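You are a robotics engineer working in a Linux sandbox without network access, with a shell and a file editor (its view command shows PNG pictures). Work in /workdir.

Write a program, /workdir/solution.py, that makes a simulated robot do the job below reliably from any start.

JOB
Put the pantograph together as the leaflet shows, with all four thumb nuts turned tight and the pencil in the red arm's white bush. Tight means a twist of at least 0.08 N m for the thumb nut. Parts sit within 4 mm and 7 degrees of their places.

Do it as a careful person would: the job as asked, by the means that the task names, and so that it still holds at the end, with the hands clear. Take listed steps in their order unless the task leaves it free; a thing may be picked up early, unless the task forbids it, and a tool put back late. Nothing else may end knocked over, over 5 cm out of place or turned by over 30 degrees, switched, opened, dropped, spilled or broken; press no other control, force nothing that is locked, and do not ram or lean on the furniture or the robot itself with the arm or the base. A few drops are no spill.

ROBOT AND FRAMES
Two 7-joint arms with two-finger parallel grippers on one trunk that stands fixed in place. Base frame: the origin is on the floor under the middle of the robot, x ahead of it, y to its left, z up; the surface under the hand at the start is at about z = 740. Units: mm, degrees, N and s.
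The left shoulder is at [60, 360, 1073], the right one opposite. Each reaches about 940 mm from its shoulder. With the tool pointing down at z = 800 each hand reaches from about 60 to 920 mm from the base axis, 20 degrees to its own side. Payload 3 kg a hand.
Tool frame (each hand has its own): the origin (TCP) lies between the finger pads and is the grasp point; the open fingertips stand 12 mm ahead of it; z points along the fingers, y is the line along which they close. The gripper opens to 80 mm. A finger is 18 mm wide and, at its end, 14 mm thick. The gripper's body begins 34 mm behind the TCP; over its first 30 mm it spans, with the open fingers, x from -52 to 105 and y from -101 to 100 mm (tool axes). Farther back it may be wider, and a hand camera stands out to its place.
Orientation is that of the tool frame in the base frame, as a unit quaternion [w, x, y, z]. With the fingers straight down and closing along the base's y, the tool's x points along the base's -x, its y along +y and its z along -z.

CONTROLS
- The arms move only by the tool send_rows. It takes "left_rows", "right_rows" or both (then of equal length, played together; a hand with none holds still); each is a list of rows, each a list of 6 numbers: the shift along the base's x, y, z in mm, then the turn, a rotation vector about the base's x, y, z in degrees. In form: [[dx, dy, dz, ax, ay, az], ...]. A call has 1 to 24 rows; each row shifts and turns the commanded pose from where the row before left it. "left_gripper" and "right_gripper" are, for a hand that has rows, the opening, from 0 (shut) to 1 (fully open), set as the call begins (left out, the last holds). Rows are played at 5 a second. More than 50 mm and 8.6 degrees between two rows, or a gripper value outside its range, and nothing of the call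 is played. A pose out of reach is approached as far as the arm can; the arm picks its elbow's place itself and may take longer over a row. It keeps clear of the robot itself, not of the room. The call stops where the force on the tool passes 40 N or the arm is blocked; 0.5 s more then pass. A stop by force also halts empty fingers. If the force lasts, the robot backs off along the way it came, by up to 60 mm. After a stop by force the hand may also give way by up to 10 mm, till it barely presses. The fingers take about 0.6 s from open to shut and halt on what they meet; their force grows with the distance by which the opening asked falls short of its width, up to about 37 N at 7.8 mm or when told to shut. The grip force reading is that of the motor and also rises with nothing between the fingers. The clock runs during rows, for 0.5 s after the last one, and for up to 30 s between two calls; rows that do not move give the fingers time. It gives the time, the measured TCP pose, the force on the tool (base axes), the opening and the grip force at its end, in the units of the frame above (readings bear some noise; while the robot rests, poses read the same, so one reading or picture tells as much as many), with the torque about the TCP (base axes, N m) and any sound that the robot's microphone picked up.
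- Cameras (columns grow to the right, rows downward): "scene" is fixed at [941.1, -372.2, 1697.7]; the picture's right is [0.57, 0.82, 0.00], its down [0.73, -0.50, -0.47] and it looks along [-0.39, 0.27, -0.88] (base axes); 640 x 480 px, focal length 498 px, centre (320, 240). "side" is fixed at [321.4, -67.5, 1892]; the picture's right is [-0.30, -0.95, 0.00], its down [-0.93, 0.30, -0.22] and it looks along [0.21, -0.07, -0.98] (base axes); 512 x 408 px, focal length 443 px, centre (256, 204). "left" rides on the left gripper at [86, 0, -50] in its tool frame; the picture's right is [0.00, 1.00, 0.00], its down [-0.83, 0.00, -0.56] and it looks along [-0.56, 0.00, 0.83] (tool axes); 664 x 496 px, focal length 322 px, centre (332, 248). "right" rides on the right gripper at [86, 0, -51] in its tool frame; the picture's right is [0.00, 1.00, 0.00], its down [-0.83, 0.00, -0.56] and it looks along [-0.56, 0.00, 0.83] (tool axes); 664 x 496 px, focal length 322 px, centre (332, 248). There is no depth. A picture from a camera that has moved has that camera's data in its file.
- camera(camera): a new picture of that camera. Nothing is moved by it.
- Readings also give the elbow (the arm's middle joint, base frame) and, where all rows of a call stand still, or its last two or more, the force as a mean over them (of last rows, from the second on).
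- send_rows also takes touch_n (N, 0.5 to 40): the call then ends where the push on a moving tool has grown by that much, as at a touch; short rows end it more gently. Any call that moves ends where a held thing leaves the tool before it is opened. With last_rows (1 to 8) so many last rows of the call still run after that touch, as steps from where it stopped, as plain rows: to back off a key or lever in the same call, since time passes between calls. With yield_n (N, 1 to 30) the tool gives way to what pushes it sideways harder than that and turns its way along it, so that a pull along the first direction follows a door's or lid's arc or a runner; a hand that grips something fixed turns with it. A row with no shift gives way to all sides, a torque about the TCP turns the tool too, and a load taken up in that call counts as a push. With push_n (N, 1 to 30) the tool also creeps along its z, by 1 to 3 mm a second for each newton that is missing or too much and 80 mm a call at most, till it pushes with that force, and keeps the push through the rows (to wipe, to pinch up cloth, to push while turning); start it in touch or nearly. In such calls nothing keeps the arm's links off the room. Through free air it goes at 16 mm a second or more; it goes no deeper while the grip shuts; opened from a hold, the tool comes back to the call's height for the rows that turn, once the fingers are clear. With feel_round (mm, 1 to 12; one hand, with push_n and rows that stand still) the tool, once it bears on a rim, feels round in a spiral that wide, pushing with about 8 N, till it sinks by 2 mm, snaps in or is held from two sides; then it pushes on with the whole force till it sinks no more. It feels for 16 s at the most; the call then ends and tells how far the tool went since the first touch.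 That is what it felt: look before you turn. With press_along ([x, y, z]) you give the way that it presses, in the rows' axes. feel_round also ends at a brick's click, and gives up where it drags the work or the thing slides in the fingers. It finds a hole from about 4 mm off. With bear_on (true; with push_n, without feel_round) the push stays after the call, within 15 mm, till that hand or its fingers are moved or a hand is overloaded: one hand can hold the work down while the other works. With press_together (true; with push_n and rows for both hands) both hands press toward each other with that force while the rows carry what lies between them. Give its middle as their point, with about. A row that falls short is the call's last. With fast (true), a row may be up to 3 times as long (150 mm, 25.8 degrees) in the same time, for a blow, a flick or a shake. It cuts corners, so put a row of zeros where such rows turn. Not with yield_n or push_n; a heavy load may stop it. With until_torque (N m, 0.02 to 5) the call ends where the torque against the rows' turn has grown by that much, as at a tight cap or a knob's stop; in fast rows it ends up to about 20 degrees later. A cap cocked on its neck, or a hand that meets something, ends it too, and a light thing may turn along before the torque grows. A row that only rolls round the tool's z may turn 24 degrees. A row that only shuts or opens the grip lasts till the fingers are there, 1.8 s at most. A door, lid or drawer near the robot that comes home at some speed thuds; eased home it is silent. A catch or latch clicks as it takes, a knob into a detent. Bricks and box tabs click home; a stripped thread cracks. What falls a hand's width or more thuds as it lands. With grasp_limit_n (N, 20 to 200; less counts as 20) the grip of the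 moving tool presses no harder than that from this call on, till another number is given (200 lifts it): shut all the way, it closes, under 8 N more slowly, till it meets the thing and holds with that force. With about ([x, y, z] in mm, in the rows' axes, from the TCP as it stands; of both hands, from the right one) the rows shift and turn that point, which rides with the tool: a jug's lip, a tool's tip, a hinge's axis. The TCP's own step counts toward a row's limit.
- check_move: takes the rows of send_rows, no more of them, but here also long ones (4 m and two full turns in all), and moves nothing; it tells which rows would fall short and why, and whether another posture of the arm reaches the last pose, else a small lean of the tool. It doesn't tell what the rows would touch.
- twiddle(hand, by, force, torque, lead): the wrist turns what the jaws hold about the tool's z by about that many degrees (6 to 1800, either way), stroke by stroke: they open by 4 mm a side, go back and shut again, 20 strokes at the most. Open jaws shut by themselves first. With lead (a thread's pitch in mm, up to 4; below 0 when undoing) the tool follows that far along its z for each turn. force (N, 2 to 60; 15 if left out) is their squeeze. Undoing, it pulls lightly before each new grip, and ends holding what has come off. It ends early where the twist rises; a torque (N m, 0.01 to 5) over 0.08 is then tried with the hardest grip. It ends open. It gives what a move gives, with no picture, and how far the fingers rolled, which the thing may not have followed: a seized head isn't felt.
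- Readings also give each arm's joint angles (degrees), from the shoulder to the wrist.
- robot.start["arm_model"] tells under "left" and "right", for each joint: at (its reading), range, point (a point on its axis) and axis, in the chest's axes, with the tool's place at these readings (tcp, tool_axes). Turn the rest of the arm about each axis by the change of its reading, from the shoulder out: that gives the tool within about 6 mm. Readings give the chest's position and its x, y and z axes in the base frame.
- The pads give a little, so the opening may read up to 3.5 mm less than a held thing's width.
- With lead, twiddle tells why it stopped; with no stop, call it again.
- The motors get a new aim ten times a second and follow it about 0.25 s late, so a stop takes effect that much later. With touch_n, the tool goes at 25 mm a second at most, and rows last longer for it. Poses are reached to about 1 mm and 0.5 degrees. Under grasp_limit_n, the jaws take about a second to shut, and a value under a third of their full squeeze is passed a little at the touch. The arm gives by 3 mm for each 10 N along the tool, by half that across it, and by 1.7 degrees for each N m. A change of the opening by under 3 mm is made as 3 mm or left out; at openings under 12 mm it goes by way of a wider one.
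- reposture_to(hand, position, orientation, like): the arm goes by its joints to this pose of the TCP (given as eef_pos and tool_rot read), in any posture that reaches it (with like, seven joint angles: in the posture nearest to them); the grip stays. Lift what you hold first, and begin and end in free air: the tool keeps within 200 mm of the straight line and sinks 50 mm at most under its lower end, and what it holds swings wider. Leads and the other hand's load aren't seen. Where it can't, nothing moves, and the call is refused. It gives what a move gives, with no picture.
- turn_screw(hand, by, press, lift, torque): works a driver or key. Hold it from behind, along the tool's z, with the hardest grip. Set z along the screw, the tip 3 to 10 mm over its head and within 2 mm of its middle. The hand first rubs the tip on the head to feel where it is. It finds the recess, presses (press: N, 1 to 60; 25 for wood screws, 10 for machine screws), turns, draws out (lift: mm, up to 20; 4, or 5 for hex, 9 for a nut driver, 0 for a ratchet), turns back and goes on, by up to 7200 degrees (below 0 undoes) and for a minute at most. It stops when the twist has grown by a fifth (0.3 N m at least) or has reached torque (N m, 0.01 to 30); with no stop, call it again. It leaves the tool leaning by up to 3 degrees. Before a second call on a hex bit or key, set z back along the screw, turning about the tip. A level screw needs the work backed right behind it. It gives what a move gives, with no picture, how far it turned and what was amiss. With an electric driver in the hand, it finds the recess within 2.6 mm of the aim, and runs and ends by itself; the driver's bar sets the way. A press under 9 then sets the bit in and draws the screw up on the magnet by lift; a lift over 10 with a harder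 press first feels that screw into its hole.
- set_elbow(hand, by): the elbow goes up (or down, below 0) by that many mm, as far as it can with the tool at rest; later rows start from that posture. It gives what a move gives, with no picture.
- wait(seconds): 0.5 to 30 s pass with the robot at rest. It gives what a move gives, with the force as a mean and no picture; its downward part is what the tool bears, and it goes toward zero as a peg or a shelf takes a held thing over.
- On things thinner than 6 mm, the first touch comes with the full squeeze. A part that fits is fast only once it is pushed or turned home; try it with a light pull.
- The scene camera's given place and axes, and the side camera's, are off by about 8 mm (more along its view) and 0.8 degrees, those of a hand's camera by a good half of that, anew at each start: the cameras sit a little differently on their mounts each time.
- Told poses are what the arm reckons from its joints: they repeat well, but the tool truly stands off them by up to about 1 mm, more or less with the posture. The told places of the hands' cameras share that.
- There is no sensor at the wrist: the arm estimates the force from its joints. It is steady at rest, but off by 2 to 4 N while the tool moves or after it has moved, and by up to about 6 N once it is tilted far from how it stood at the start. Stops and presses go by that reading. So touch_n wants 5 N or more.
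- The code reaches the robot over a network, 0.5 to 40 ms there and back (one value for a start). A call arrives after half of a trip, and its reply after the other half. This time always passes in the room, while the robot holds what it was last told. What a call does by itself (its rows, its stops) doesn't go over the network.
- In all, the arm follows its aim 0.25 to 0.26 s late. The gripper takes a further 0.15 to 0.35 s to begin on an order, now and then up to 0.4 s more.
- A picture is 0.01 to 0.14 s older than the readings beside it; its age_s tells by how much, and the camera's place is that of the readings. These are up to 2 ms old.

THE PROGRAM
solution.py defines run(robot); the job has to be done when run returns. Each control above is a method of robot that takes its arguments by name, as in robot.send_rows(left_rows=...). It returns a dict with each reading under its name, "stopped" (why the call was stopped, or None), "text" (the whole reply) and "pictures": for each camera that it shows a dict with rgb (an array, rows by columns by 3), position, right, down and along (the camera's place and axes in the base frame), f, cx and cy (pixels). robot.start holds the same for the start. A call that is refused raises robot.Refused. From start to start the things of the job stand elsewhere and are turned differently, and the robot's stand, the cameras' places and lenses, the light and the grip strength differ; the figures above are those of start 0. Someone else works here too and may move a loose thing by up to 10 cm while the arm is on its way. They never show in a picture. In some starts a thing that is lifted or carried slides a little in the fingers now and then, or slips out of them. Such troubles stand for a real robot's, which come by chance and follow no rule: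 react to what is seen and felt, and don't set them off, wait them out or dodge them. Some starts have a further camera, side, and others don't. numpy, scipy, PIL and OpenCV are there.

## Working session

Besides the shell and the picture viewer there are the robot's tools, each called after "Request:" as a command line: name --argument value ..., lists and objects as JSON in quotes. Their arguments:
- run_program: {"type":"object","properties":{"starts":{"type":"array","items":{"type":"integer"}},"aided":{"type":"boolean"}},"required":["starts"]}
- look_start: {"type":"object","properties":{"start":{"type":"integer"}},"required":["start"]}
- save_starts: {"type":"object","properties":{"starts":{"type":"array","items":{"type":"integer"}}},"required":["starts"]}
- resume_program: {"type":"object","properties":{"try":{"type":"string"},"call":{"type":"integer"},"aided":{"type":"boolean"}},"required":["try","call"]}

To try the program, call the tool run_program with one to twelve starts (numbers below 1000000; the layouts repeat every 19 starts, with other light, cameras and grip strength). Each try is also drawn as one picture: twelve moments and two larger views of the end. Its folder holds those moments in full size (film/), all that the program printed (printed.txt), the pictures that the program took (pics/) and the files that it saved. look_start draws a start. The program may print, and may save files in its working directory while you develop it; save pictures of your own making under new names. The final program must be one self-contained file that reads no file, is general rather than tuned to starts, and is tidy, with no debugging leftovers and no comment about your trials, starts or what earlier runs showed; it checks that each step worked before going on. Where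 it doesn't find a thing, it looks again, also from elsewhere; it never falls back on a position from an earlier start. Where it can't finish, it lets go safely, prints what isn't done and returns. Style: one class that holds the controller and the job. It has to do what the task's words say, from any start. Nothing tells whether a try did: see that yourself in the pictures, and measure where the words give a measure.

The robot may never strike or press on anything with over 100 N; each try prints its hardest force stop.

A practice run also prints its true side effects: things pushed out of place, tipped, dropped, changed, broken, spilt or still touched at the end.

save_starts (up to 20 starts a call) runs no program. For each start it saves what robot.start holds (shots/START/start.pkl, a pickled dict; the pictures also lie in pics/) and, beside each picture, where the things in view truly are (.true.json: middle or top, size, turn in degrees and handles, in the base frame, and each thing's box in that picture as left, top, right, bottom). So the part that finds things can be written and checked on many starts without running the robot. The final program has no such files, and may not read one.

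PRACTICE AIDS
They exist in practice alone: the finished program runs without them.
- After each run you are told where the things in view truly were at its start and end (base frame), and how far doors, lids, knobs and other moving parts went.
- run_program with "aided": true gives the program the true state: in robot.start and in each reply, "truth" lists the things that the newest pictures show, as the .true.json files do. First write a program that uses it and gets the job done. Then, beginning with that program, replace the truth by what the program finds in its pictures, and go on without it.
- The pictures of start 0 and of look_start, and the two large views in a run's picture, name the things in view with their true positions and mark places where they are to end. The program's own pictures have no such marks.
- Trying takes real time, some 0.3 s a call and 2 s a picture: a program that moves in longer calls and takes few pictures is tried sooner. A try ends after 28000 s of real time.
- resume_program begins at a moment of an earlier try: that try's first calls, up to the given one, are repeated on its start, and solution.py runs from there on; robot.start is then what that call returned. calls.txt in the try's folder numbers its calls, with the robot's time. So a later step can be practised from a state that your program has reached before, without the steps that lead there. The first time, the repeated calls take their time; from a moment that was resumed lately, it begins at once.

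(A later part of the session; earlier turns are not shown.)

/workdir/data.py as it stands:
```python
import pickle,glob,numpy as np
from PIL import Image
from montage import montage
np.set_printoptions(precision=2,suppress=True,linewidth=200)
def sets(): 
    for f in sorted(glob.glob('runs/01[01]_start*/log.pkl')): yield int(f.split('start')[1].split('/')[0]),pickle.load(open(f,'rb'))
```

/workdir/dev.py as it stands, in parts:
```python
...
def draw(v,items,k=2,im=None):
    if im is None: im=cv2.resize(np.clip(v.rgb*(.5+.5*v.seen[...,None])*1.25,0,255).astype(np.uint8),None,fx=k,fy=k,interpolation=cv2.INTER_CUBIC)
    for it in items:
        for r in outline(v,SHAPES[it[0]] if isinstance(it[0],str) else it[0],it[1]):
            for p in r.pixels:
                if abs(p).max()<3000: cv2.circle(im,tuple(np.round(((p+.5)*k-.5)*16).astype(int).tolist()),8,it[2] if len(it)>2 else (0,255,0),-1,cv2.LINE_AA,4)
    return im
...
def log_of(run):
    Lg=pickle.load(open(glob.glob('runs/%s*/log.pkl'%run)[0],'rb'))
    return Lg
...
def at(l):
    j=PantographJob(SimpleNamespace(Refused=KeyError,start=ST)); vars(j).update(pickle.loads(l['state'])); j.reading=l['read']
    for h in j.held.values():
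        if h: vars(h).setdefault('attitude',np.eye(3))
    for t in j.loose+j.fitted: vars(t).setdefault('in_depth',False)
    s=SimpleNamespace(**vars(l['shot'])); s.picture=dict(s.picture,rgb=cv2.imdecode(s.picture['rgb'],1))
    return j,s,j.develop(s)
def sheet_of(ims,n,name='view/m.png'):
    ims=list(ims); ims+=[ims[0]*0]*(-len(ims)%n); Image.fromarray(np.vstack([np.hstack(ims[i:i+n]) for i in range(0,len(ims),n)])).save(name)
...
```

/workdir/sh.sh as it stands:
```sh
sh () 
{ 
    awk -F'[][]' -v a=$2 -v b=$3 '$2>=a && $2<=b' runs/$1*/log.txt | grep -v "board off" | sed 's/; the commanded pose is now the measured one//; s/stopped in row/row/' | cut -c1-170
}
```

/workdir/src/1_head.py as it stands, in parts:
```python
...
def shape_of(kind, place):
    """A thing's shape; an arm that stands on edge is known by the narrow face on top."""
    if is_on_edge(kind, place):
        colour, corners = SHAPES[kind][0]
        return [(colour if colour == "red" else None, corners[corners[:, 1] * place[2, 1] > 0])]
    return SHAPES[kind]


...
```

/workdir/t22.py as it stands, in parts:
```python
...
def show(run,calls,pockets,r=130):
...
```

Request:
run_program --starts '[134,135,136,137,138,139,140,141,142,143,144,145]'

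```text
start 134: the program ran to its end; ended at 1752 s after 643 calls; force stops 0; side effects: none; picture: runs/024_start134/film.png
truly, at the start (base frame, mm): joint stud middle [260.0, 31.0, 763.0], turned 29.0 degrees; joint stud middle [282.0, -138.0, 763.0], turned 12.0 degrees; joint stud middle [431.0, -75.0, 763.0], turned -19.0 degrees; joint stud middle [555.0, -253.0, 763.0], turned -133.0 degrees; long plain arm middle [532.0, 534.0, 758.0], turned 17.0 degrees; short arm middle [544.0, 492.0, 758.0], turned 17.0 degrees; short arm middle [570.0, 408.0, 758.0], turned 17.0 degrees; long red arm middle [557.0, 450.0, 758.0], turned 17.0 degrees; weighted pencil middle [387.0, -282.0, 748.0], turned 102.0 degrees; thumb nut middle [370.0, -69.0, 747.0], turned 9.0 degrees; thumb nut middle [546.0, -22.0, 747.0], turned 110.0 degrees; thumb nut middle [338.0, -187.0, 747.0], turned -176.0 degrees; thumb nut middle [366.0, -130.0, 747.0], turned 57.0 degrees; stud holder middle [513.0, -145.0, 756.0], turned -90.0 degrees; leaflet middle [757.0, 95.0, 873.0], turned -78.0 degrees; arm rest middle [551.0, 471.0, 747.0], turned -73.0 degrees
truly, at the end (base frame, mm): joint stud middle [413.0, 180.0, 768.0], turned 0.0 degrees; joint stud middle [487.0, 105.0, 768.0], turned 0.0 degrees; joint stud middle [560.0, 180.0, 768.0], turned 0.0 degrees; joint stud middle [487.0, 255.0, 768.0], turned -90.0 degrees; long plain arm middle [486.0, 254.0, 770.0], turned -46.0 degrees; short arm middle [347.0, 88.0, 757.0], turned -42.0 degrees; short arm middle [451.0, 143.0, 769.0], turned -45.0 degrees; long red arm middle [557.0, 450.0, 758.0], turned 17.0 degrees; weighted pencil middle [387.0, -282.0, 748.0], turned 102.0 degrees; thumb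 nut middle [370.0, -69.0, 747.0], turned 9.0 degrees; thumb nut middle [546.0, -22.0, 747.0], turned 110.0 degrees; thumb nut middle [338.0, -187.0, 747.0], turned -176.0 degrees; thumb nut middle [366.0, -130.0, 747.0], turned 57.0 degrees; arm rest middle [551.0, 471.0, 747.0], turned -73.0 degrees; stud holder middle [513.0, -145.0, 756.0], turned -90.0 degrees
[147] DROP plain arm [486.1 255.3 821.8  -0.5  -0.  -45.8]
[149] the long plain arm: the plain arm slipped out of the fingers
[177] DROP short arm [448.3 142.7 819.    0.2  -0.1 -45.4]
[179] the lower short arm: the short arm slipped out of the fingers
[292] the lower short arm: the short arm did not go into its place
[464] the lower short arm: the short arm did not go into its place
[637] the lower short arm: the short arm did not go into its place
[643] Not done: the lower short arm
[643] Not done: the red arm
[643] Not done: the upper short arm
[643] Not done: the thumb nut on the far stud
[643] Not done: the thumb nut on the left stud
[643] Not done: the thumb nut on the right stud
[643] Not done: the thumb nut on the near stud
[643] Not done: the pencil in the bush
[643] pictures 136 calls 643 real 3233

start 135: the program ran to its end; ended at 2676 s after 710 calls; force stops 0; side effects: none; picture: runs/024_start135/film.png
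truly, at the start (base frame, mm): joint stud middle [464.0, -41.0, 763.0], turned 106.0 degrees; joint stud middle [757.0, -95.0, 763.0], turned 32.0 degrees; joint stud middle [869.0, -243.0, 763.0], turned 122.0 degrees; joint stud middle [656.0, -295.0, 763.0], turned -99.0 degrees; long plain arm middle [720.0, 516.0, 758.0], turned -22.0 degrees; short arm middle [704.0, 475.0, 758.0], turned -22.0 degrees; short arm middle [671.0, 393.0, 758.0], turned -22.0 degrees; long red arm middle [687.0, 434.0, 758.0], turned -22.0 degrees; weighted pencil middle [657.0, -103.0, 748.0], turned -66.0 degrees; thumb nut middle [577.0, -313.0, 747.0], turned -155.0 degrees; thumb nut middle [482.0, -213.0, 747.0], turned 48.0 degrees; thumb nut middle [528.0, -111.0, 747.0], turned 174.0 degrees; thumb nut middle [604.0, -168.0, 747.0], turned 180.0 degrees; stud holder middle [713.0, -195.0, 756.0], turned -90.0 degrees
truly, at the end (base frame, mm): joint stud middle [760.0, 130.0, 768.0], turned 90.0 degrees; joint stud middle [686.0, 55.0, 768.0], turned 0.0 degrees; joint stud middle [613.0, 130.0, 768.0], turned 90.0 degrees; joint stud middle [686.0, 205.0, 768.0], turned -90.0 degrees; long plain arm middle [686.0, 206.0, 770.0], turned -45.0 degrees; short arm middle [650.0, 93.0, 769.0], turned -45.0 degrees; short arm middle [550.0, 38.0, 763.0], turned -61.0 degrees; long red arm middle [686.0, 56.0, 777.0], turned -134.0 degrees; weighted pencil middle [657.0, -103.0, 748.0], turned -66.0 degrees; thumb nut middle [577.0, -313.0, 747.0], turned -155.0 degrees; thumb nut middle [482.0, -213.0, 747.0], turned 48.0 degrees; thumb nut middle [528.0, -111.0, 747.0], turned 174.0 degrees; thumb nut middle [604.0, -168.0, 747.0], turned 180.0 degrees; arm rest middle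 [695.0, 455.0, 747.0], turned -112.0 degrees; stud holder middle [713.0, -195.0, 756.0], turned -90.0 degrees
[75] the stud in the left pocket: the stud slipped out of the fingers
[140] REPOSTURE [-29.8, -11.2, 10.9, 147.4, 3.4, 43.8, -21.8] None
[185] DROP short arm [658.4 221.  832.9   0.1  -0.  -35.1]
[187] the lower short arm: the short arm slipped out of the fingers
[247] DROP red arm [686.6 277.6 845.3  10.7 -25.8 -67.6]
[249] the red arm: the red arm slipped out of the fingers
[462] the upper short arm: no short arm was found
[709] the upper short arm: no short arm was found
[710] Not done: the upper short arm
[710] Not done: the thumb nut on the far stud
[710] Not done: the thumb nut on the left stud
[710] Not done: the thumb nut on the right stud
[710] Not done: the thumb nut on the near stud
[710] Not done: the pencil in the bush
[710] pictures 260 calls 710 real 4532

start 136: the program ran to its end; ended at 1838 s after 832 calls; force stops 0; side effects: none; picture: runs/024_start136/film.png
truly, at the start (base frame, mm): joint stud middle [594.0, -158.0, 763.0], turned 131.0 degrees; joint stud middle [310.0, -352.0, 763.0], turned -147.0 degrees; joint stud middle [626.0, -291.0, 763.0], turned 142.0 degrees; joint stud middle [319.0, -158.0, 763.0], turned 44.0 degrees; long plain arm middle [557.0, 491.0, 758.0], turned -32.0 degrees; short arm middle [534.0, 454.0, 758.0], turned -32.0 degrees; short arm middle [488.0, 379.0, 758.0], turned -32.0 degrees; long red arm middle [511.0, 416.0, 758.0], turned -32.0 degrees; weighted pencil middle [321.0, -409.0, 748.0], turned 104.0 degrees; thumb nut middle [367.0, -329.0, 747.0], turned -62.0 degrees; thumb nut middle [289.0, -273.0, 747.0], turned -170.0 degrees; thumb nut middle [602.0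, 51.0, 747.0], turned -90.0 degrees; thumb nut middle [415.0, -170.0, 747.0], turned 136.0 degrees; stud holder middle [513.0, -245.0, 756.0], turned -90.0 degrees; leaflet middle [773.0, 47.0, 873.0], turned -96.0 degrees; arm rest middle [522.0, 435.0, 747.0], turned -122.0 degrees
truly, at the end (base frame, mm): joint stud middle [486.0, 155.0, 768.0], turned 90.0 degrees; joint stud middle [413.0, 80.0, 768.0], turned -1.0 degrees; joint stud middle [560.0, 80.0, 768.0], turned -180.0 degrees; joint stud middle [486.0, 5.0, 768.0], turned 0.0 degrees; long plain arm middle [486.0, 155.0, 770.0], turned -46.0 degrees; short arm middle [450.0, 118.0, 777.0], turned -135.0 degrees; short arm middle [449.0, 42.0, 769.0], turned -46.0 degrees; long red arm middle [487.0, 5.0, 779.0], turned -134.0 degrees; weighted pencil middle [413.0, -64.0, 791.0], turned 169.0 degrees; thumb nut middle [413.0, 80.0, 793.0], turned -64.0 degrees; thumb nut middle [486.0, 5.0, 793.0], turned -176.0 degrees; thumb nut middle [560.0, 80.0, 793.0], turned -91.0 degrees; thumb nut middle [486.0, 155.0, 793.0], turned -134.0 degrees; arm rest middle [522.0, 435.0, 747.0], turned -122.0 degrees; stud holder middle [513.0, -245.0, 756.0], turned -90.0 degrees
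[93] DROP stud [412.   81.  826.1   0.2  -0.  -90.2]
[95] the stud in the near pocket: the stud slipped out of the fingers
[158] DROP plain arm [508.9 270.7 833.   -0.2   0.1 -40.9]
[160] the long plain arm: the plain arm slipped out of the fingers
[193] DROP short arm [470.4 234.9 845.7 -22.2  17.3 -37.8]
[195] the lower short arm: the short arm slipped out of the fingers
[309] the thumb nut on the right stud: the fingers did not close on the nut
[371] DROP pencil [ 344.4 -150.9  827.5   -7.5   27.    15.3]
[373] the pencil in the bush: the pencil slipped out of the fingers
[398] DROP pencil [413.1 -63.9 887.4  -3.2  -0.3 -88.1]
[400] the pencil in the bush: the pencil slipped out of the fingers
[486] the pencil in the bush: the fingers met something beside the pencil
[496] the pencil in the bush: the fingers met something beside the pencil
[665] the pencil in the bush: no pencil was seen clearly
[831] the pencil in the bush: no pencil was seen clearly
[832] Not done: the pencil in the bush
[832] pictures 234 calls 832 real 2784

start 137: the program ran to its end; ended at 1577 s after 641 calls; force stops 0; side effects: none; picture: runs/024_start137/film.png
truly, at the start (base frame, mm): joint stud middle [488.0, -318.0, 763.0], turned 16.0 degrees; joint stud middle [583.0, -479.0, 763.0], turned -60.0 degrees; joint stud middle [458.0, -451.0, 763.0], turned 26.0 degrees; joint stud middle [342.0, -352.0, 763.0], turned -87.0 degrees; long plain arm middle [578.0, 367.0, 758.0], turned -22.0 degrees; short arm middle [561.0, 327.0, 758.0], turned -22.0 degrees; short arm middle [527.0, 245.0, 758.0], turned -22.0 degrees; long red arm middle [544.0, 286.0, 758.0], turned -22.0 degrees; weighted pencil middle [512.0, -224.0, 748.0], turned -122.0 degrees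; thumb nut middle [411.0, -367.0, 747.0], turned -88.0 degrees; thumb nut middle [415.0, -290.0, 747.0], turned 96.0 degrees; thumb nut middle [344.0, -436.0, 747.0], turned -75.0 degrees; thumb nut middle [392.0, -238.0, 747.0], turned 74.0 degrees; stud holder middle [563.0, -345.0, 756.0], turned -90.0 degrees; leaflet middle [772.0, -66.0, 873.0], turned -86.0 degrees
truly, at the end (base frame, mm): joint stud middle [610.0, -20.0, 768.0], turned 0.0 degrees; joint stud middle [537.0, -95.0, 768.0], turned -90.0 degrees; joint stud middle [536.0, 55.0, 768.0], turned 0.0 degrees; joint stud middle [463.0, -20.0, 768.0], turned -90.0 degrees; long plain arm middle [536.0, 55.0, 770.0], turned -45.0 degrees; short arm middle [499.0, -57.0, 769.0], turned -45.0 degrees; short arm middle [500.0, 17.0, 777.0], turned -134.0 degrees; long red arm middle [536.0, -95.0, 777.0], turned -134.0 degrees; weighted pencil middle [464.0, -170.0, 784.0], turned -8.0 degrees; thumb nut middle [537.0, -95.0, 793.0], turned -19.0 degrees; thumb nut middle [610.0, -20.0, 793.0], turned 161.0 degrees; thumb nut middle [463.0, -20.0, 793.0], turned 13.0 degrees; thumb nut middle [536.0, 55.0, 793.0], turned 73.0 degrees; stud holder middle [563.0, -345.0, 756.0], turned -90.0 degrees; arm rest middle [552.0, 306.0, 747.0], turned -112.0 degrees
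[57] DROP stud [ 480.9 -299.   835.    -0.4   -0.3   17.9]
[59] the stud in the left pocket: the stud slipped out of the fingers
[117] the stud in the near pocket: the stud slipped out of the fingers
[161] the stud in the near pocket: the stud slipped out of the fingers
[216] DROP short arm [508.7  44.5 832.4   0.1   0.1 -37.6]
[218] the lower short arm: the short arm slipped out of the fingers
[296] DROP red arm [ 537.   -67.2  833.8   -0.2   -0.2 -126.3]
[298] the red arm: the red arm slipped out of the fingers
[478] DROP nut [597.3 -36.5 820.9   0.1   0.1  55.9]
[480] the thumb nut on the far stud: the nut slipped out of the fingers
[536] the thumb nut on the right stud: the fingers did not close on the nut
[641] pictures 140 calls 641 real 2840

start 138: the program ran to its end; ended at 983 s after 529 calls; force stops 0; side effects: none; picture: runs/024_start138/film.png
truly, at the start (base frame, mm): joint stud middle [467.0, -428.0, 763.0], turned -3.0 degrees; joint stud middle [465.0, -226.0, 763.0], turned -17.0 degrees; joint stud middle [315.0, -222.0, 763.0], turned 114.0 degrees; joint stud middle [553.0, -435.0, 763.0], turned 95.0 degrees; long plain arm middle [430.0, 446.0, 758.0], turned 28.0 degrees; short arm middle [451.0, 407.0, 758.0], turned 28.0 degrees; short arm middle [493.0, 330.0, 758.0], turned 28.0 degrees; long red arm middle [472.0, 369.0, 758.0], turned 28.0 degrees; weighted pencil middle [647.0, -102.0, 748.0], turned -18.0 degrees; thumb nut middle [367.0, -286.0, 747.0], turned -92.0 degrees; thumb nut middle [508.0, -184.0, 747.0], turned 179.0 degrees; thumb nut middle [409.0, -237.0, 747.0], turned -10.0 degrees; thumb nut middle [369.0, -358.0, 747.0], turned -107.0 degrees; leaflet middle [806.0, 75.0, 873.0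], turned -82.0 degrees; stud holder middle [563.0, -295.0, 756.0], turned -90.0 degrees
truly, at the end (base frame, mm): joint stud middle [610.0, 30.0, 768.0], turned 0.0 degrees; joint stud middle [537.0, -45.0, 768.0], turned 0.0 degrees; joint stud middle [463.0, 30.0, 768.0], turned 90.0 degrees; joint stud middle [536.0, 105.0, 768.0], turned 90.0 degrees; long plain arm middle [537.0, 105.0, 770.0], turned -46.0 degrees; short arm middle [500.0, -7.0, 769.0], turned -46.0 degrees; short arm middle [499.0, 68.0, 777.0], turned 46.0 degrees; long red arm middle [537.0, -45.0, 777.0], turned -135.0 degrees; weighted pencil middle [462.0, -119.0, 784.0], turned 3.0 degrees; thumb nut middle [536.0, 105.0, 793.0], turned -93.0 degrees; thumb nut middle [537.0, -45.0, 793.0], turned 178.0 degrees; thumb nut middle [610.0, 30.0, 793.0], turned 65.0 degrees; thumb nut middle [463.0, 30.0, 793.0], turned -33.0 degrees; arm rest middle [461.0, 388.0, 747.0], turned -62.0 degrees; stud holder middle [563.0, -295.0, 756.0], turned -90.0 degrees
[170] DROP red arm [510.6 126.6 833.9   0.1   0.1 -66. ]
[172] the red arm: the red arm slipped out of the fingers
[210] DROP short arm [500.6  76.7 833.1   0.1   0.4  44.3]
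[212] the upper short arm: the short arm slipped out of the fingers
[513] DROP pencil [ 463.5 -121.4  883.1   -0.1   -0.1  -85.1]
[515] the pencil in the bush: the pencil slipped out of the fingers
[529] pictures 120 calls 529 real 1499

start 139: the program ran to its end; ended at 1602 s after 821 calls; force stops 0; side effects: pg point on the floor; picture: runs/024_start139/film.png
truly, at the start (base frame, mm): joint stud middle [801.0, -18.0, 763.0], turned -18.0 degrees; joint stud middle [529.0, -231.0, 763.0], turned -133.0 degrees; joint stud middle [472.0, -298.0, 763.0], turned -56.0 degrees; joint stud middle [594.0, -226.0, 763.0], turned -20.0 degrees; long plain arm middle [551.0, 384.0, 758.0], turned -10.0 degrees; short arm middle [544.0, 341.0, 758.0], turned -10.0 degrees; short arm middle [528.0, 254.0, 758.0], turned -10.0 degrees; long red arm middle [536.0, 298.0, 758.0], turned -10.0 degrees; weighted pencil middle [755.0, -346.0, 748.0], turned 145.0 degrees; thumb nut middle [455.0, -203.0, 747.0], turned -57.0 degrees; thumb nut middle [670.0, -447.0, 747.0], turned -79.0 degrees; thumb nut middle [547.0, -273.0, 747.0], turned 160.0 degrees; thumb nut middle [509.0, -352.0, 747.0], turned -7.0 degrees; stud holder middle [689.0, -335.0, 756.0], turned -91.0 degrees; arm rest middle [540.0, 319.0, 747.0], turned -100.0 degrees
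truly, at the end (base frame, mm): joint stud middle [613.0, -20.0, 768.0], turned 0.0 degrees; joint stud middle [686.0, -95.0, 768.0], turned -90.0 degrees; joint stud middle [760.0, -20.0, 768.0], turned -90.0 degrees; joint stud middle [686.0, 55.0, 768.0], turned 0.0 degrees; long plain arm middle [687.0, 54.0, 770.0], turned -46.0 degrees; short arm middle [649.0, 17.0, 777.0], turned -134.0 degrees; short arm middle [650.0, -59.0, 769.0], turned -46.0 degrees; long red arm middle [686.0, -95.0, 777.0], turned -135.0 degrees; weighted pencil middle [692.0, 70.0, 8.0], turned 118.0 degrees; thumb nut middle [686.0, 55.0, 793.0], turned -58.0 degrees; thumb nut middle [613.0, -20.0, 793.0], turned -10.0 degrees; thumb nut middle [686.0, -95.0, 793.0], turned -141.0 degrees; thumb nut middle [760.0, -20.0, 793.0], turned 21.0 degrees; arm rest middle [540.0, 319.0, 747.0], turned -100.0 degrees; stud holder middle [689.0, -335.0, 756.0], turned -91.0 degrees
[122] DROP stud [591.1 -49.4 849.4  -0.2   0.2  -5.8]
[124] the stud in the near pocket: the stud slipped out of the fingers
[179] DROP short arm [586.3 101.8 832.2   0.1  -0.  -27.5]
[181] the lower short arm: the short arm slipped out of the fingers
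[219] DROP red arm [636.2  32.5 833.1   0.1  -0.2 -93.8]
[221] the red arm: the red arm slipped out of the fingers
[264] DROP short arm [ 638.8   50.1  832.9   -0.5   -0.5 -122.4]
[266] the upper short arm: the short arm slipped out of the fingers
[280] DROP short arm [594.  -26.8 857.   11.   26.   55.2]
[282] the upper short arm: the short arm slipped out of the fingers
[335] DROP nut [747.8 -32.9 822.3   0.1  -0.2  28.4]
[337] the thumb nut on the far stud: the nut slipped out of the fingers
[405] the thumb nut on the near stud: the fingers did not close on the nut
[443] DROP pencil [ 610.9 -151.4  823.8    0.    -0.    58.9]
[445] the pencil in the bush: the pencil slipped out of the fingers
[479] the pencil in the bush: the fingers did not close on the pencil
[506] the pencil in the bush: the fingers did not close on the pencil
[768] the pencil in the bush: no pencil was found
[818] the pencil in the bush: the fingers did not close on the pencil
[821] Not done: the pencil in the bush
[821] pictures 240 calls 821 real 2503

start 140: the program ran to its end; ended at 1728 s after 915 calls; force stops 1, the hardest at 40 N; side effects: none; picture: runs/024_start140/film.png
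truly, at the start (base frame, mm): joint stud middle [697.0, -104.0, 763.0], turned 116.0 degrees; joint stud middle [378.0, -97.0, 763.0], turned 53.0 degrees; joint stud middle [702.0, -319.0, 763.0], turned -173.0 degrees; joint stud middle [464.0, -218.0, 763.0], turned -76.0 degrees; long plain arm middle [565.0, 514.0, 758.0], turned -2.0 degrees; short arm middle [563.0, 470.0, 758.0], turned -2.0 degrees; short arm middle [560.0, 382.0, 758.0], turned -2.0 degrees; long red arm middle [562.0, 426.0, 758.0], turned -2.0 degrees; weighted pencil middle [575.0, -366.0, 748.0], turned -179.0 degrees; thumb nut middle [523.0, -184.0, 747.0], turned 141.0 degrees; thumb nut middle [514.0, -112.0, 747.0], turned -42.0 degrees; thumb nut middle [693.0, -6.0, 747.0], turned 14.0 degrees; thumb nut middle [450.0, -106.0, 747.0], turned 60.0 degrees; stud holder middle [613.0, -195.0, 756.0], turned -90.0 degrees; leaflet middle [826.0, 123.0, 873.0], turned -91.0 degrees; arm rest middle [563.0, 448.0, 747.0], turned -92.0 degrees
truly, at the end (base frame, mm): joint stud middle [601.0, 71.0, 777.0], turned 87.0 degrees; joint stud middle [675.0, 145.0, 777.0], turned 93.0 degrees; joint stud middle [513.0, 130.0, 768.0], turned -180.0 degrees; joint stud middle [594.0, 211.0, 777.0], turned -103.0 degrees; long plain arm middle [594.0, 212.0, 779.0], turned -40.0 degrees; short arm middle [555.0, 188.0, 781.0], turned 48.0 degrees; short arm middle [557.0, 100.0, 775.0], turned -34.0 degrees; long red arm middle [602.0, 71.0, 786.0], turned -135.0 degrees; weighted pencil middle [525.0, -138.0, 748.0], turned 6.0 degrees; thumb nut middle [494.0, 168.0, 761.0], turned -16.0 degrees; thumb nut middle [562.0, 56.0, 766.0], turned -47.0 degrees; thumb nut middle [600.0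, 71.0, 803.0], turned 61.0 degrees; thumb nut middle [675.0, 145.0, 802.0], turned 63.0 degrees; arm rest middle [563.0, 448.0, 747.0], turned -92.0 degrees; stud holder middle [613.0, -195.0, 756.0], turned -90.0 degrees
[94] the stud in the right pocket: the stud slipped out of the fingers
[108] the stud in the right pocket: the stud slipped out of the fingers
[138] the stud in the near pocket: the fingers did not close on the stud
[154] the stud in the near pocket: the stud slipped out of the fingers
[227] DROP plain arm [575.7 346.5 832.1  -0.2  -0.2 -25.5]
[229] the long plain arm: the plain arm slipped out of the fingers
[234] the long plain arm: no plain arm can be gripped
[267] DROP short arm [552.  184.3 832.6  -0.4  -0.  -31.5]
[269] the lower short arm: the short arm slipped out of the fingers
[326] DROP short arm [553.5 261.9 833.    0.1  -0.2  30.3]
[328] the upper short arm: the short arm slipped out of the fingers
[395] DROP nut [556.1  72.8 825.5   0.1   0.1 -15.1]
[397] the thumb nut on the left stud: the nut slipped out of the fingers
[444] the thumb nut on the right stud: the nut slipped out of the fingers
[470] the thumb nut on the near stud: no nut can be gripped
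[489] the thumb nut on the near stud: no nut can be gripped
[494] the thumb nut on the near stud: no nut can be gripped
[511] the thumb nut on the near stud: no nut can be gripped
[516] the thumb nut on the near stud: no nut can be gripped
[599] the thumb nut on the near stud: no nut can be gripped
[715] the thumb nut on the near stud: the nut is not seen in its place
[808] the pencil in the bush: the pencil is not seen in its place
[870] the pencil in the bush: the pencil is not seen in its place
[913] the pencil in the bush: the pencil is not seen in its place
[915] Not done: the pencil in the bush
[915] pictures 221 calls 915 real 2700

start 141: the program ran to its end; ended at 1654 s after 665 calls; force stops 0; side effects: none; picture: runs/024_start141/film.png
truly, at the start (base frame, mm): joint stud middle [689.0, -402.0, 763.0], turned 90.0 degrees; joint stud middle [487.0, -170.0, 763.0], turned 104.0 degrees; joint stud middle [622.0, -277.0, 763.0], turned 42.0 degrees; joint stud middle [619.0, -156.0, 748.0], turned 23.0 degrees; long plain arm middle [532.0, 435.0, 758.0], turned -5.0 degrees; short arm middle [529.0, 391.0, 758.0], turned -5.0 degrees; short arm middle [522.0, 304.0, 758.0], turned -5.0 degrees; long red arm middle [525.0, 347.0, 758.0], turned -5.0 degrees; weighted pencil middle [724.0, -146.0, 748.0], turned -80.0 degrees; thumb nut middle [538.0, -269.0, 747.0], turned -73.0 degrees; thumb nut middle [845.0, -359.0, 747.0], turned -18.0 degrees; thumb nut middle [575.0, -174.0, 747.0], turned -24.0 degrees; thumb nut middle [918.0, -215.0, 747.0], turned 71.0 degrees; arm rest middle [527.0, 369.0, 747.0], turned -95.0 degrees; stud holder middle [713.0, -245.0, 756.0], turned -90.0 degrees
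truly, at the end (base frame, mm): joint stud middle [686.0, 6.0, 768.0], turned 90.0 degrees; joint stud middle [760.0, 80.0, 768.0], turned 180.0 degrees; joint stud middle [613.0, 81.0, 768.0], turned 0.0 degrees; joint stud middle [687.0, 155.0, 768.0], turned -90.0 degrees; long plain arm middle [687.0, 155.0, 770.0], turned -46.0 degrees; short arm middle [649.0, 43.0, 769.0], turned -46.0 degrees; short arm middle [650.0, 118.0, 777.0], turned 45.0 degrees; long red arm middle [686.0, 5.0, 777.0], turned -134.0 degrees; weighted pencil middle [613.0, -71.0, 784.0], turned -7.0 degrees; thumb nut middle [687.0, 155.0, 793.0], turned -79.0 degrees; thumb nut middle [686.0, 5.0, 793.0], turned 42.0 degrees; thumb nut middle [760.0, 80.0, 793.0], turned -25.0 degrees; thumb nut middle [613.0, 81.0, 793.0], turned 70.0 degrees; arm rest middle [527.0, 369.0, 747.0], turned -95.0 degrees; stud holder middle [713.0, -245.0, 756.0], turned -90.0 degrees
[97] the stud in the left pocket: the stud slipped out of the fingers
[198] DROP short arm [650.   42.9 814.6   0.3  -0.2 -45.5]
[200] the lower short arm: the short arm slipped out of the fingers
[232] DROP red arm [614.5 158.1 833.5   0.3  -0.2 -76.4]
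[234] the red arm: the red arm slipped out of the fingers
[270] DROP short arm [649.9 118.2 813.2  -0.    0.1  45.8]
[272] the upper short arm: the short arm slipped out of the fingers
[330] the upper short arm: no short arm was seen clearly
[378] the upper short arm: no short arm was seen clearly
[450] the upper short arm: no short arm was seen clearly
[504] DROP nut [675.6 142.9 840.7  -0.1  -0.6   1. ]
[506] the thumb nut on the left stud: the nut slipped out of the fingers
[540] the thumb nut on the right stud: the fingers did not close on the nut
[598] REPOSTURE [-29.3, -10.8, 10.4, 146.8, 3.4, 44.3, -21.7] None
[665] pictures 156 calls 665 real 2964

start 142: the program ran to its end; ended at 417 s after 164 calls; force stops 0; side effects: none; picture: runs/024_start142/film.png
truly, at the start (base frame, mm): joint stud middle [543.0, -203.0, 763.0], turned -62.0 degrees; joint stud middle [417.0, -115.0, 763.0], turned 133.0 degrees; joint stud middle [411.0, -202.0, 763.0], turned -27.0 degrees; joint stud middle [716.0, -450.0, 763.0], turned 70.0 degrees; long plain arm middle [632.0, 419.0, 758.0], turned -27.0 degrees; short arm middle [613.0, 380.0, 758.0], turned -27.0 degrees; short arm middle [573.0, 302.0, 758.0], turned -27.0 degrees; long red arm middle [593.0, 341.0, 758.0], turned -27.0 degrees; weighted pencil middle [788.0, -363.0, 748.0], turned -154.0 degrees; thumb nut middle [509.0, -456.0, 747.0], turned -107.0 degrees; thumb nut middle [714.0, -194.0, 747.0], turned -105.0 degrees; thumb nut middle [515.0, -259.0, 747.0], turned -48.0 degrees; thumb nut middle [468.0, -390.0, 747.0], turned -134.0 degrees; stud holder middle [663.0, -295.0, 756.0], turned -90.0 degrees
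truly, at the end (base frame, mm): joint stud middle [637.0, -45.0, 768.0], turned -90.0 degrees; joint stud middle [563.0, 30.0, 768.0], turned 90.0 degrees; joint stud middle [710.0, 30.0, 768.0], turned 0.0 degrees; joint stud middle [636.0, 105.0, 768.0], turned 90.0 degrees; long plain arm middle [648.0, 295.0, 755.0], turned -24.0 degrees; short arm middle [613.0, 380.0, 758.0], turned -27.0 degrees; short arm middle [573.0, 302.0, 758.0], turned -27.0 degrees; long red arm middle [592.0, 340.0, 758.0], turned -24.0 degrees; weighted pencil middle [788.0, -363.0, 748.0], turned -154.0 degrees; thumb nut middle [509.0, -456.0, 747.0], turned -107.0 degrees; thumb nut middle [714.0, -194.0, 747.0], turned -105.0 degrees; thumb nut middle [515.0, -259.0, 747.0], turned -48.0 degrees; thumb nut middle [468.0, -390.0, 747.0], turned -134.0 degrees; arm rest middle [603.0, 361.0, 747.0], turned -117.0 degrees; stud holder middle [663.0, -295.0, 756.0], turned -90.0 degrees
[132] DROP plain arm [633.9 274.1 843.9 -22.6  16.3 -35.8]
[134] the long plain arm: the plain arm slipped out of the fingers
[139] the long plain arm: no plain arm can be gripped
[143] the long plain arm: no plain arm can be gripped
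[147] the long plain arm: no plain arm can be gripped
[151] the long plain arm: no plain arm can be gripped
[155] the long plain arm: no plain arm can be gripped
[159] the long plain arm: no plain arm can be gripped
[163] the long plain arm: no plain arm can be gripped
[164] Not done: the long plain arm
[164] Not done: the lower short arm
[164] Not done: the red arm
[164] Not done: the upper short arm
[164] Not done: the thumb nut on the far stud
[164] Not done: the thumb nut on the left stud
[164] Not done: the thumb nut on the right stud
[164] Not done: the thumb nut on the near stud
[164] Not done: the pencil in the bush
[164] pictures 40 calls 164 real 915

start 143: the program ran to its end; ended at 1506 s after 800 calls; force stops 0; side effects: none; picture: runs/024_start143/film.png
truly, at the start (base frame, mm): joint stud middle [578.0, -112.0, 763.0], turned 152.0 degrees; joint stud middle [822.0, -178.0, 763.0], turned 28.0 degrees; joint stud middle [467.0, -140.0, 763.0], turned 107.0 degrees; joint stud middle [715.0, -91.0, 763.0], turned -156.0 degrees; long plain arm middle [486.0, 479.0, 758.0], turned -9.0 degrees; short arm middle [479.0, 436.0, 758.0], turned -9.0 degrees; short arm middle [465.0, 349.0, 758.0], turned -9.0 degrees; long red arm middle [472.0, 392.0, 758.0], turned -9.0 degrees; weighted pencil middle [525.0, -147.0, 748.0], turned 140.0 degrees; thumb nut middle [422.0, 123.0, 747.0], turned 155.0 degrees; thumb nut middle [528.0, -92.0, 747.0], turned 32.0 degrees; thumb nut middle [729.0, -298.0, 747.0], turned -77.0 degrees; thumb nut middle [514.0, -260.0, 747.0], turned -92.0 degrees; stud holder middle [663.0, -195.0, 756.0], turned -90.0 degrees; arm rest middle [475.0, 414.0, 747.0], turned -99.0 degrees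; leaflet middle [847.0, 88.0, 873.0], turned -92.0 degrees
truly, at the end (base frame, mm): joint stud middle [636.0, 205.0, 768.0], turned 180.0 degrees; joint stud middle [563.0, 131.0, 768.0], turned 0.0 degrees; joint stud middle [709.0, 131.0, 776.0], turned 176.0 degrees; joint stud middle [637.0, 56.0, 768.0], turned -180.0 degrees; long plain arm middle [636.0, 206.0, 774.0], turned -46.0 degrees; short arm middle [599.0, 93.0, 770.0], turned -45.0 degrees; short arm middle [599.0, 168.0, 779.0], turned -134.0 degrees; long red arm middle [637.0, 56.0, 780.0], turned -134.0 degrees; weighted pencil middle [565.0, -19.0, 784.0], turned -7.0 degrees; thumb nut middle [709.0, 135.0, 801.0], turned -180.0 degrees; thumb nut middle [636.0, 205.0, 793.0], turned 25.0 degrees; thumb nut middle [563.0, 131.0, 793.0], turned 0.0 degrees; thumb nut middle [637.0, 56.0, 793.0], turned -18.0 degrees; arm rest middle [475.0, 414.0, 747.0], turned -99.0 degrees; stud holder middle [663.0, -195.0, 756.0], turned -90.0 degrees
[159] DROP red arm [581.6 167.1 845.8   1.1  27.9 -92.8]
[161] the red arm: the red arm slipped out of the fingers
[200] DROP short arm [526.  267.1 844.8 -27.1  -7.4  15.5]
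[202] the upper short arm: the short arm slipped out of the fingers
[288] DROP nut [578.4  47.6 821.8   0.2  -0.  -15.6]
[290] the thumb nut on the left stud: the nut slipped out of the fingers
[370] DROP pencil [557.3 -16.1 887.9  -3.6   0.1 -90.2]
[372] the pencil in the bush: the pencil slipped out of the fingers
[540] the pencil in the bush: the pencil is not seen in its place
[601] the pencil in the bush: the pencil is not seen in its place
[678] the pencil in the bush: the pencil is not seen in its place
[723] the pencil in the bush: the pencil is not seen in its place
[800] pictures 180 calls 800 real 2290

start 144: the program ran to its end; ended at 4320 s after 1065 calls; force stops 0; side effects: none; picture: runs/024_start144/film.png
truly, at the start (base frame, mm): joint stud middle [450.0, -126.0, 763.0], turned 61.0 degrees; joint stud middle [396.0, -177.0, 763.0], turned -115.0 degrees; joint stud middle [323.0, 11.0, 763.0], turned 52.0 degrees; joint stud middle [447.0, -362.0, 763.0], turned -81.0 degrees; long plain arm middle [455.0, 512.0, 758.0], turned -34.0 degrees; short arm middle [431.0, 475.0, 758.0], turned -34.0 degrees; short arm middle [381.0, 402.0, 758.0], turned -34.0 degrees; long red arm middle [406.0, 439.0, 758.0], turned -34.0 degrees; weighted pencil middle [491.0, -94.0, 748.0], turned -87.0 degrees; thumb nut middle [460.0, -263.0, 747.0], turned -83.0 degrees; thumb nut middle [568.0, -90.0, 747.0], turned -121.0 degrees; thumb nut middle [311.0, 52.0, 747.0], turned 96.0 degrees; thumb nut middle [675.0, -34.0, 747.0], turned -37.0 degrees; stud holder middle [563.0, -195.0, 756.0], turned -90.0 degrees; leaflet middle [808.0, 234.0, 873.0], turned -99.0 degrees; arm rest middle [418.0, 457.0, 747.0], turned -124.0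 degrees
truly, at the end (base frame, mm): joint stud middle [537.0, 205.0, 768.0], turned 90.0 degrees; joint stud middle [610.0, 130.0, 768.0], turned -90.0 degrees; joint stud middle [463.0, 130.0, 768.0], turned 90.0 degrees; joint stud middle [537.0, 55.0, 768.0], turned -90.0 degrees; long plain arm middle [537.0, 206.0, 770.0], turned -45.0 degrees; short arm middle [494.0, 333.0, 759.0], turned -50.0 degrees; short arm middle [500.0, 92.0, 769.0], turned -46.0 degrees; long red arm middle [538.0, 55.0, 777.0], turned -134.0 degrees; weighted pencil middle [491.0, -94.0, 748.0], turned -87.0 degrees; thumb nut middle [460.0, -263.0, 747.0], turned -83.0 degrees; thumb nut middle [568.0, -90.0, 747.0], turned -121.0 degrees; thumb nut middle [311.0, 52.0, 747.0], turned 96.0 degrees; thumb nut middle [675.0, -34.0, 747.0], turned -37.0 degrees; arm rest middle [418.0, 457.0, 747.0], turned -124.0 degrees; stud holder middle [563.0, -195.0, 756.0], turned -90.0 degrees; leaflet middle [808.0, 234.0, 873.0], turned -99.0 degrees
[53] DROP stud [ 473.7  -29.7  832.8    0.1    0.1 -110.8]
[55] the stud in the left pocket: the stud slipped out of the fingers
[194] DROP short arm [462.7 294.8 832.1   0.1  -0.1 -39.9]
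[196] the lower short arm: the short arm slipped out of the fingers
[1064] the upper short arm: no short arm was seen clearly
[1065] Not done: the upper short arm
[1065] Not done: the thumb nut on the far stud
[1065] Not done: the thumb nut on the left stud
[1065] Not done: the thumb nut on the right stud
[1065] Not done: the thumb nut on the near stud
[1065] Not done: the pencil in the bush
[1065] pictures 413 calls 1065 real 6613

start 145: the program ran to its end; ended at 603 s after 354 calls; force stops 0; side effects: none; picture: runs/024_start145/film.png
truly, at the start (base frame, mm): joint stud middle [392.0, -106.0, 763.0], turned -23.0 degrees; joint stud middle [699.0, -117.0, 763.0], turned 96.0 degrees; joint stud middle [413.0, -152.0, 763.0], turned 167.0 degrees; joint stud middle [367.0, -180.0, 763.0], turned 167.0 degrees; long plain arm middle [668.0, 498.0, 758.0], turned -32.0 degrees; short arm middle [645.0, 461.0, 758.0], turned -32.0 degrees; short arm middle [598.0, 386.0, 758.0], turned -32.0 degrees; long red arm middle [621.0, 423.0, 758.0], turned -32.0 degrees; weighted pencil middle [511.0, -269.0, 748.0], turned -123.0 degrees; thumb nut middle [512.0, -121.0, 747.0], turned -132.0 degrees; thumb nut middle [500.0, -328.0, 747.0], turned -87.0 degrees; thumb nut middle [804.0, -158.0, 747.0], turned 73.0 degrees; thumb nut middle [457.0, -235.0, 747.0], turned 9.0 degrees; stud holder middle [613.0, -195.0, 756.0], turned -90.0 degrees; leaflet middle [862.0, 105.0, 873.0], turned -81.0 degrees; arm rest middle [633.0, 442.0, 747.0], turned -122.0 degrees
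truly, at the end (base frame, mm): joint stud middle [513.0, 130.0, 768.0], turned 0.0 degrees; joint stud middle [587.0, 55.0, 768.0], turned 90.0 degrees; joint stud middle [660.0, 130.0, 768.0], turned 179.0 degrees; joint stud middle [587.0, 205.0, 768.0], turned -180.0 degrees; long plain arm middle [586.0, 205.0, 770.0], turned -46.0 degrees; short arm middle [550.0, 93.0, 769.0], turned -46.0 degrees; short arm middle [551.0, 167.0, 777.0], turned -134.0 degrees; long red arm middle [587.0, 55.0, 777.0], turned -135.0 degrees; weighted pencil middle [513.0, -20.0, 784.0], turned -173.0 degrees; thumb nut middle [660.0, 130.0, 793.0], turned -133.0 degrees; thumb nut middle [587.0, 55.0, 793.0], turned -13.0 degrees; thumb nut middle [513.0, 130.0, 793.0], turned 133.0 degrees; thumb nut middle [587.0, 205.0, 793.0], turned 8.0 degrees; arm rest middle [633.0, 442.0, 747.0], turned -122.0 degrees; stud holder middle [613.0, -195.0, 756.0], turned -90.0 degrees
[40] DROP stud [614.9  78.9 833.9  -0.1   0.2  -2.3]
[42] the stud in the far pocket: the stud slipped out of the fingers
[354] pictures 60 calls 354 real 742
```

```bash
cd /workdir && source sh.sh && sh 024_start134 177 215 | grep -v "lowered" | head -14; echo; sh 024_start143 370 545 | grep -v "lowered\|set_elbow" | head -50
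```

```text
[177] DROP short arm [448.3 142.7 819.    0.2  -0.1 -45.4]
[179] the lower short arm: the short arm slipped out of the fingers
[185]   394s LOOK short arm [448.3 142.7 818.9] ((15, -35), (15, 35)) False
[189]    set_elbow [-5.8, -13.3, 42.6, 157.2, 16.1, 33.8, 22.4]
[190]   418s LOOK short arm [448.3 142.7 818.9] ((35, 0), (0, 0)) False
[192]    set_elbow [-7.1, 5.2, 40.3, 135.1, -17.7, 58.9, -24.7]
[195]   445s LOOK short arm [448.3 142.7 818.9] ((20, -70), (20, 70)) False
[197]   467s grasp short arm left [543.6 492.1 762.4   0.   -0.   16.7] fit w 18.0 29.0 cost 3.2 score 0.83 J3 15
[204]   477s closed 17.3 25.2
[207]   482s grip change [-0.5 -0.3  0.4  0.   0.   0. ] score 0.55 open 17.3

[370] DROP pencil [557.3 -16.1 887.9  -3.6   0.1 -90.2]
[372] the pencil in the bush: the pencil slipped out of the fingers
[380]   714s LOOK pencil [557.3 -16.  887.9] ((15, -35), (15, 35)) False
[384]   719s FALLEN pencil [561.1 -14.9 754.4   0.    0.  137.3] slant 0 score 0.41
[384]   719s LOOK pencil [557.3 -16.  887.9] ((35, 0), (0, 0)) True
[392]   744s FALLEN pencil [660.8  60.9 781.8   8.7 -51.3  19. ] slant 38 score 0.36
[392]   744s LOOK pencil [561.1 -14.9 784.4] ((15, -35), (15, 35)) True
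[399]   759s LOOK pencil [638.7  52.9 800.4] ((15, -35), (15, 35)) False
[403]   769s LOOK pencil [638.7  52.9 800.4] ((35, 0), (0, 0)) False
[407]   781s LOOK pencil [638.7  52.9 800.4] ((20, -70), (20, 70)) False
[413]   797s LOOK pencil (560, 0) ((15, -35), (15, 35)) False
[417]   807s LOOK pencil (790, 0) ((15, -35), (15, 35)) False
[422]   819s LOOK pencil (560, 230) ((15, -35), (15, 35)) False
[426]   827s LOOK pencil (790, 230) ((15, -35), (15, 35)) False
[431]   839s LOOK pencil (560, -230) ((15, -35), (15, 35)) False
[437]   847s LOOK pencil (330, 0) ((15, -35), (15, 35)) False
[441]   854s LOOK pencil (790, -230) ((15, -35), (15, 35)) False
[446]   863s LOOK pencil (330, 230) ((15, -35), (15, 35)) False
[450]   869s LOOK pencil (560, 450) ((15, -35), (15, 35)) False
[455]   878s LOOK pencil (330, -230) ((15, -35), (15, 35)) False
[460]   886s LOOK pencil (790, 450) ((15, -35), (15, 35)) False
[464]   893s LOOK pencil (330, 450) ((15, -35), (15, 35)) False
[469]   901s LOOK pencil (560, -450) ((15, -35), (15, 35)) False
[473]   906s LOOK pencil (790, -450) ((15, -35), (15, 35)) False
[477]   913s LOOK pencil (330, -450) ((15, -35), (15, 35)) False
[481]   919s FALLEN pencil [561.3 -15.  754.4  -0.    0.   78.6] slant 0 score 0.37
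[481]   919s LOOK pencil (560, 0) ((35, 0), (0, 0)) True
[489]   945s LOOK pencil [561.3 -15.  784.4] ((15, -35), (15, 35)) False
[493]   950s LOOK pencil [561.3 -15.  784.4] ((35, 0), (0, 0)) False
[497]   964s FALLEN pencil [562.8 -19.  760.6  -7.2  -1.4  53. ] slant 7 score 0.54
[497]   964s LOOK pencil [561.3 -15.  784.4] ((20, -70), (20, 70)) True
[499]   969s grasp pencil right [558.9 -12.8 816.6   0.   -0.   75. ] fit w 7.6 18.6 cost 52.6 score 0.57 J3 33
[506]   979s closed 7.0 21.2
[509]   982s grip change [-2.1  0.1  2.7 -0.1  2.  -0. ] score 0.43 open 7.0
[534]    SOUND 534 thud
[540] the pencil in the bush: the pencil is not seen in its place
[544]   1040s FALLEN pencil [660.6 -62.6 747.9  60.6 -74.5  61. ] slant 0 score 0.68
[544]   1040s LOOK pencil [563.1 -19.8 754.4] ((15, -35), (15, 35)) True
```

```bash
cd /workdir && cat > show.py <<'EOF'
# usage: show.py run:call[:kind] ... ; draws the loose things of the current goal's kind
from dev import *
ims=[]; C={}
for a in sys.argv[1:]:
    run,call=a.split(':')[:2]
    if run not in C: C={run:log_of(run if '_' in run else '024_start'+run)}
    l=min(C[run],key=lambda l:abs(l['call']-int(call))); j,s,v=at(l)
    im=draw(v,[(shape_of(t.kind,t.place),t.place) for t in j.loose if j.goals and t.kind==j.goals[0].kind],k=1); cv2.putText(im,'%s %d'%(run[-3:],l['call']),(10,30),0,1,(255,255,0),2); ims.append(cv2.resize(im,(465,347),interpolation=cv2.INTER_AREA))
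sheet_of(ims,3)
EOF
python show.py 134:182 134:184 143:375 143:377 135:192 144:201
```

```text
(no output)
```

View /workdir/view/m.png

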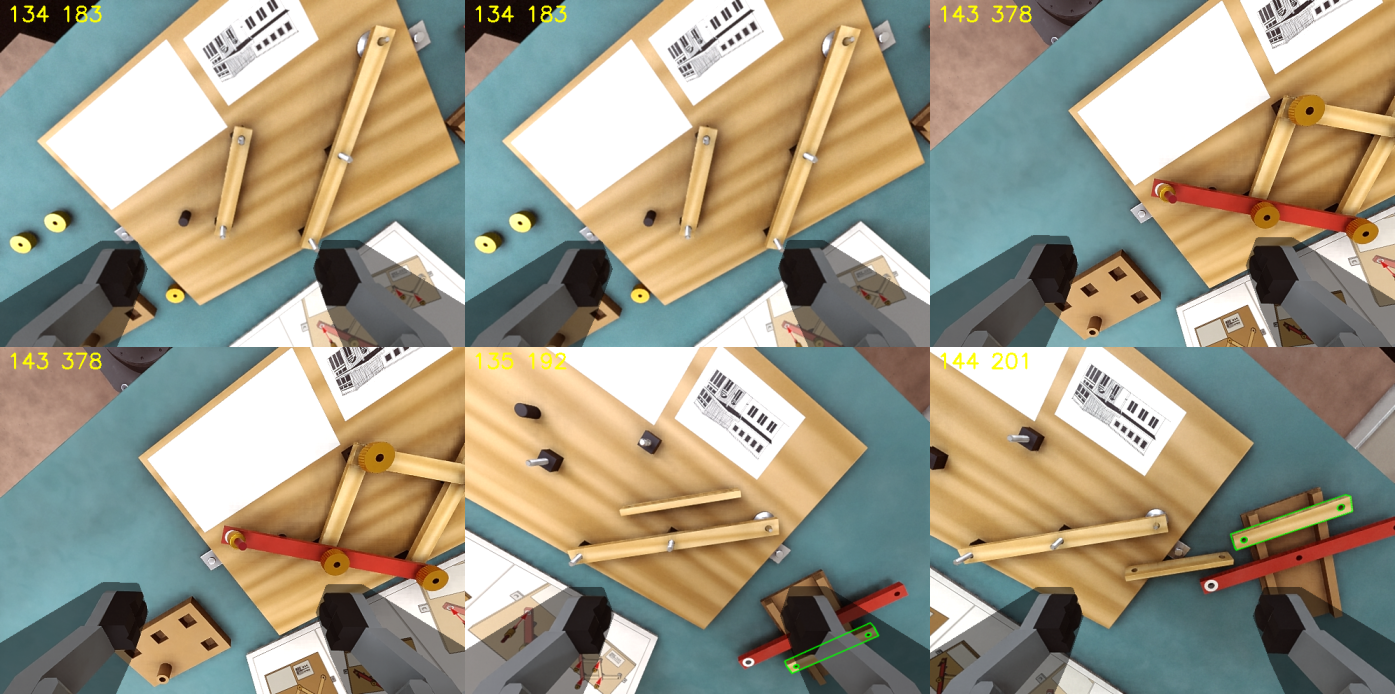

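```bash
cd /workdir && source sh.sh && sh 024_start143 288 345 | grep -v "set_elbow\|LOOK\|grip ch" | cut -c1-130 | head -20; echo; sh 024_start140 395 470 | grep -v "set_elbow\|LOOK\|grip ch" | cut -c1-130 | head -30; python show.py 143:297 143:318 140:404 140:425 140:452 140:468
```

```text
[288] DROP nut [578.4  47.6 821.8   0.2  -0.  -15.6]
[290] the thumb nut on the left stud: the nut slipped out of the fingers
[296]   576s FALLEN nut [578.9  48.4 754.4  -0.    0.  -99.3] slant 0 score 0.84
[298]   581s grasp nut left [579.1  48.6 769.6   0.   -0.  -30. ] fit w 24.8 35.8 cost 3.9 score 0.84 J3 -7
[304]   590s lowered, left 0.6 [-0.3 -0.2  0.3  0.3  0.2] F [0.7, 0.4, 0.0] 
[305]   591s closed 24.3 20.9
[310]   599s lowered, left 2.9 [ 0.6 -0.5  0.1 -0.  -0.1] F [0.0, -0.1, 0.4] row 9 (left h
[313]   601s in place [-0.1  0.1  7.3 -0.2 -0.4  0. ] 0.81
[313] Done: the thumb nut on the left stud
[316]   609s grasp nut right [ 514.1 -260.4  754.9    0.    -0.     0. ] fit w 24.8 35.8 cost 3.8 score 0.88 J3 -20
[318]   615s lowered, left 0.8 [ 0.  -0.5 -0.1  0.   0. ] F [0.3, 0.6, -1.5] 
[319]   616s closed 24.3 21.5
[328]   629s lowered, left 2.7 [ 0.3  0.6 -0.1  0.4 -0.2] F [-0.8, 1.9, -1.2] row 10 (right
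[331]   631s in place [-0.1 -0.1  7.3  0.5 -0.5 -0. ] 0.90
[331] Done: the thumb nut on the right stud
[333]   636s grasp nut right [ 729.4 -297.9  754.9    0.    -0.    -0. ] fit w 24.8 35.8 cost 3.7 score 0.86 J3 -16
[335]   641s lowered, left -0.2 [ 0.4  0.8  0.1 -0.  -0.2] F [-1.2, 0.2, -1.4] 
[336]   642s closed 23.4 21.2
[345]   654s lowered, left 2.3 [ 0.   0.4 -0.  -0.  -0.4] F [-0.5, 2.2, 3.8] 

[395] DROP nut [556.1  72.8 825.5   0.1   0.1 -15.1]
[397] the thumb nut on the left stud: the nut slipped out of the fingers
[418]   770s FALLEN nut [ 548.3   59.6  773.   -77.4  -27.8 -110.6] slant 22 score 0.61
[422]   786s grasp nut left [ 523.1 -184.7  755.2    0.    -0.     0. ] fit w 24.8 35.8 cost 3.9 score 0.86 J3 27
[425]   792s lowered, left 0.8 [ 0.8 -0.4  0.3  0.2  0.2] F [-0.6, -0.3, 0.7] 
[426]   793s closed 23.4 26.6
[431]   802s lowered, left 2.8 [ 0.4 -0.2  0.   0.   0. ] F [2.4, 2.7, 2.7] row 8 (left h
[434]   804s in place [-0.1 -0.1  7.  -0.2 -0.4 -0. ] 0.74
[434] Done: the thumb nut on the left stud
[436]   808s grasp nut left [693.   -6.1 755.2   0.   -0.    0. ] fit w 24.8 35.8 cost 4.6 score 0.93 J3 25
[442]   817s lowered, left 0.6 [ 0.5  0.3 -0.3 -0.2 -0.2] F [1.5, 1.7, 1.5] 
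[443]   818s closed 24.1 27.6
[444] the thumb nut on the right stud: the nut slipped out of the fingers
[451]   834s FALLEN nut [ 691.6  -11.4  740.2   -0.     0.  -179.5] slant 0 score 0.93
[453]   841s grasp nut right [691.9 -11.6 755.4   0.   -0.    0. ] fit w 24.8 35.8 cost 5.5 score 0.95 J3 -8
[457]   848s lowered, left -0.0 [ 0.2 -0.1  0.1 -0.  -0.1] F [-0.3, 1.4, 0.5] 
[458]   850s closed 24.1 26.9
[467]   861s lowered, left 2.6 [ 0.5  0.7 -0.1 -0.3 -0.1] F [0.1, 1.0, 3.9] 
[470]   864s in place [ 0.   0.   7.2  0.2 -0.2 -0. ] 0.86
[470] Done: the thumb nut on the right stud
[470] the thumb nut on the near stud: no nut can be gripped
```

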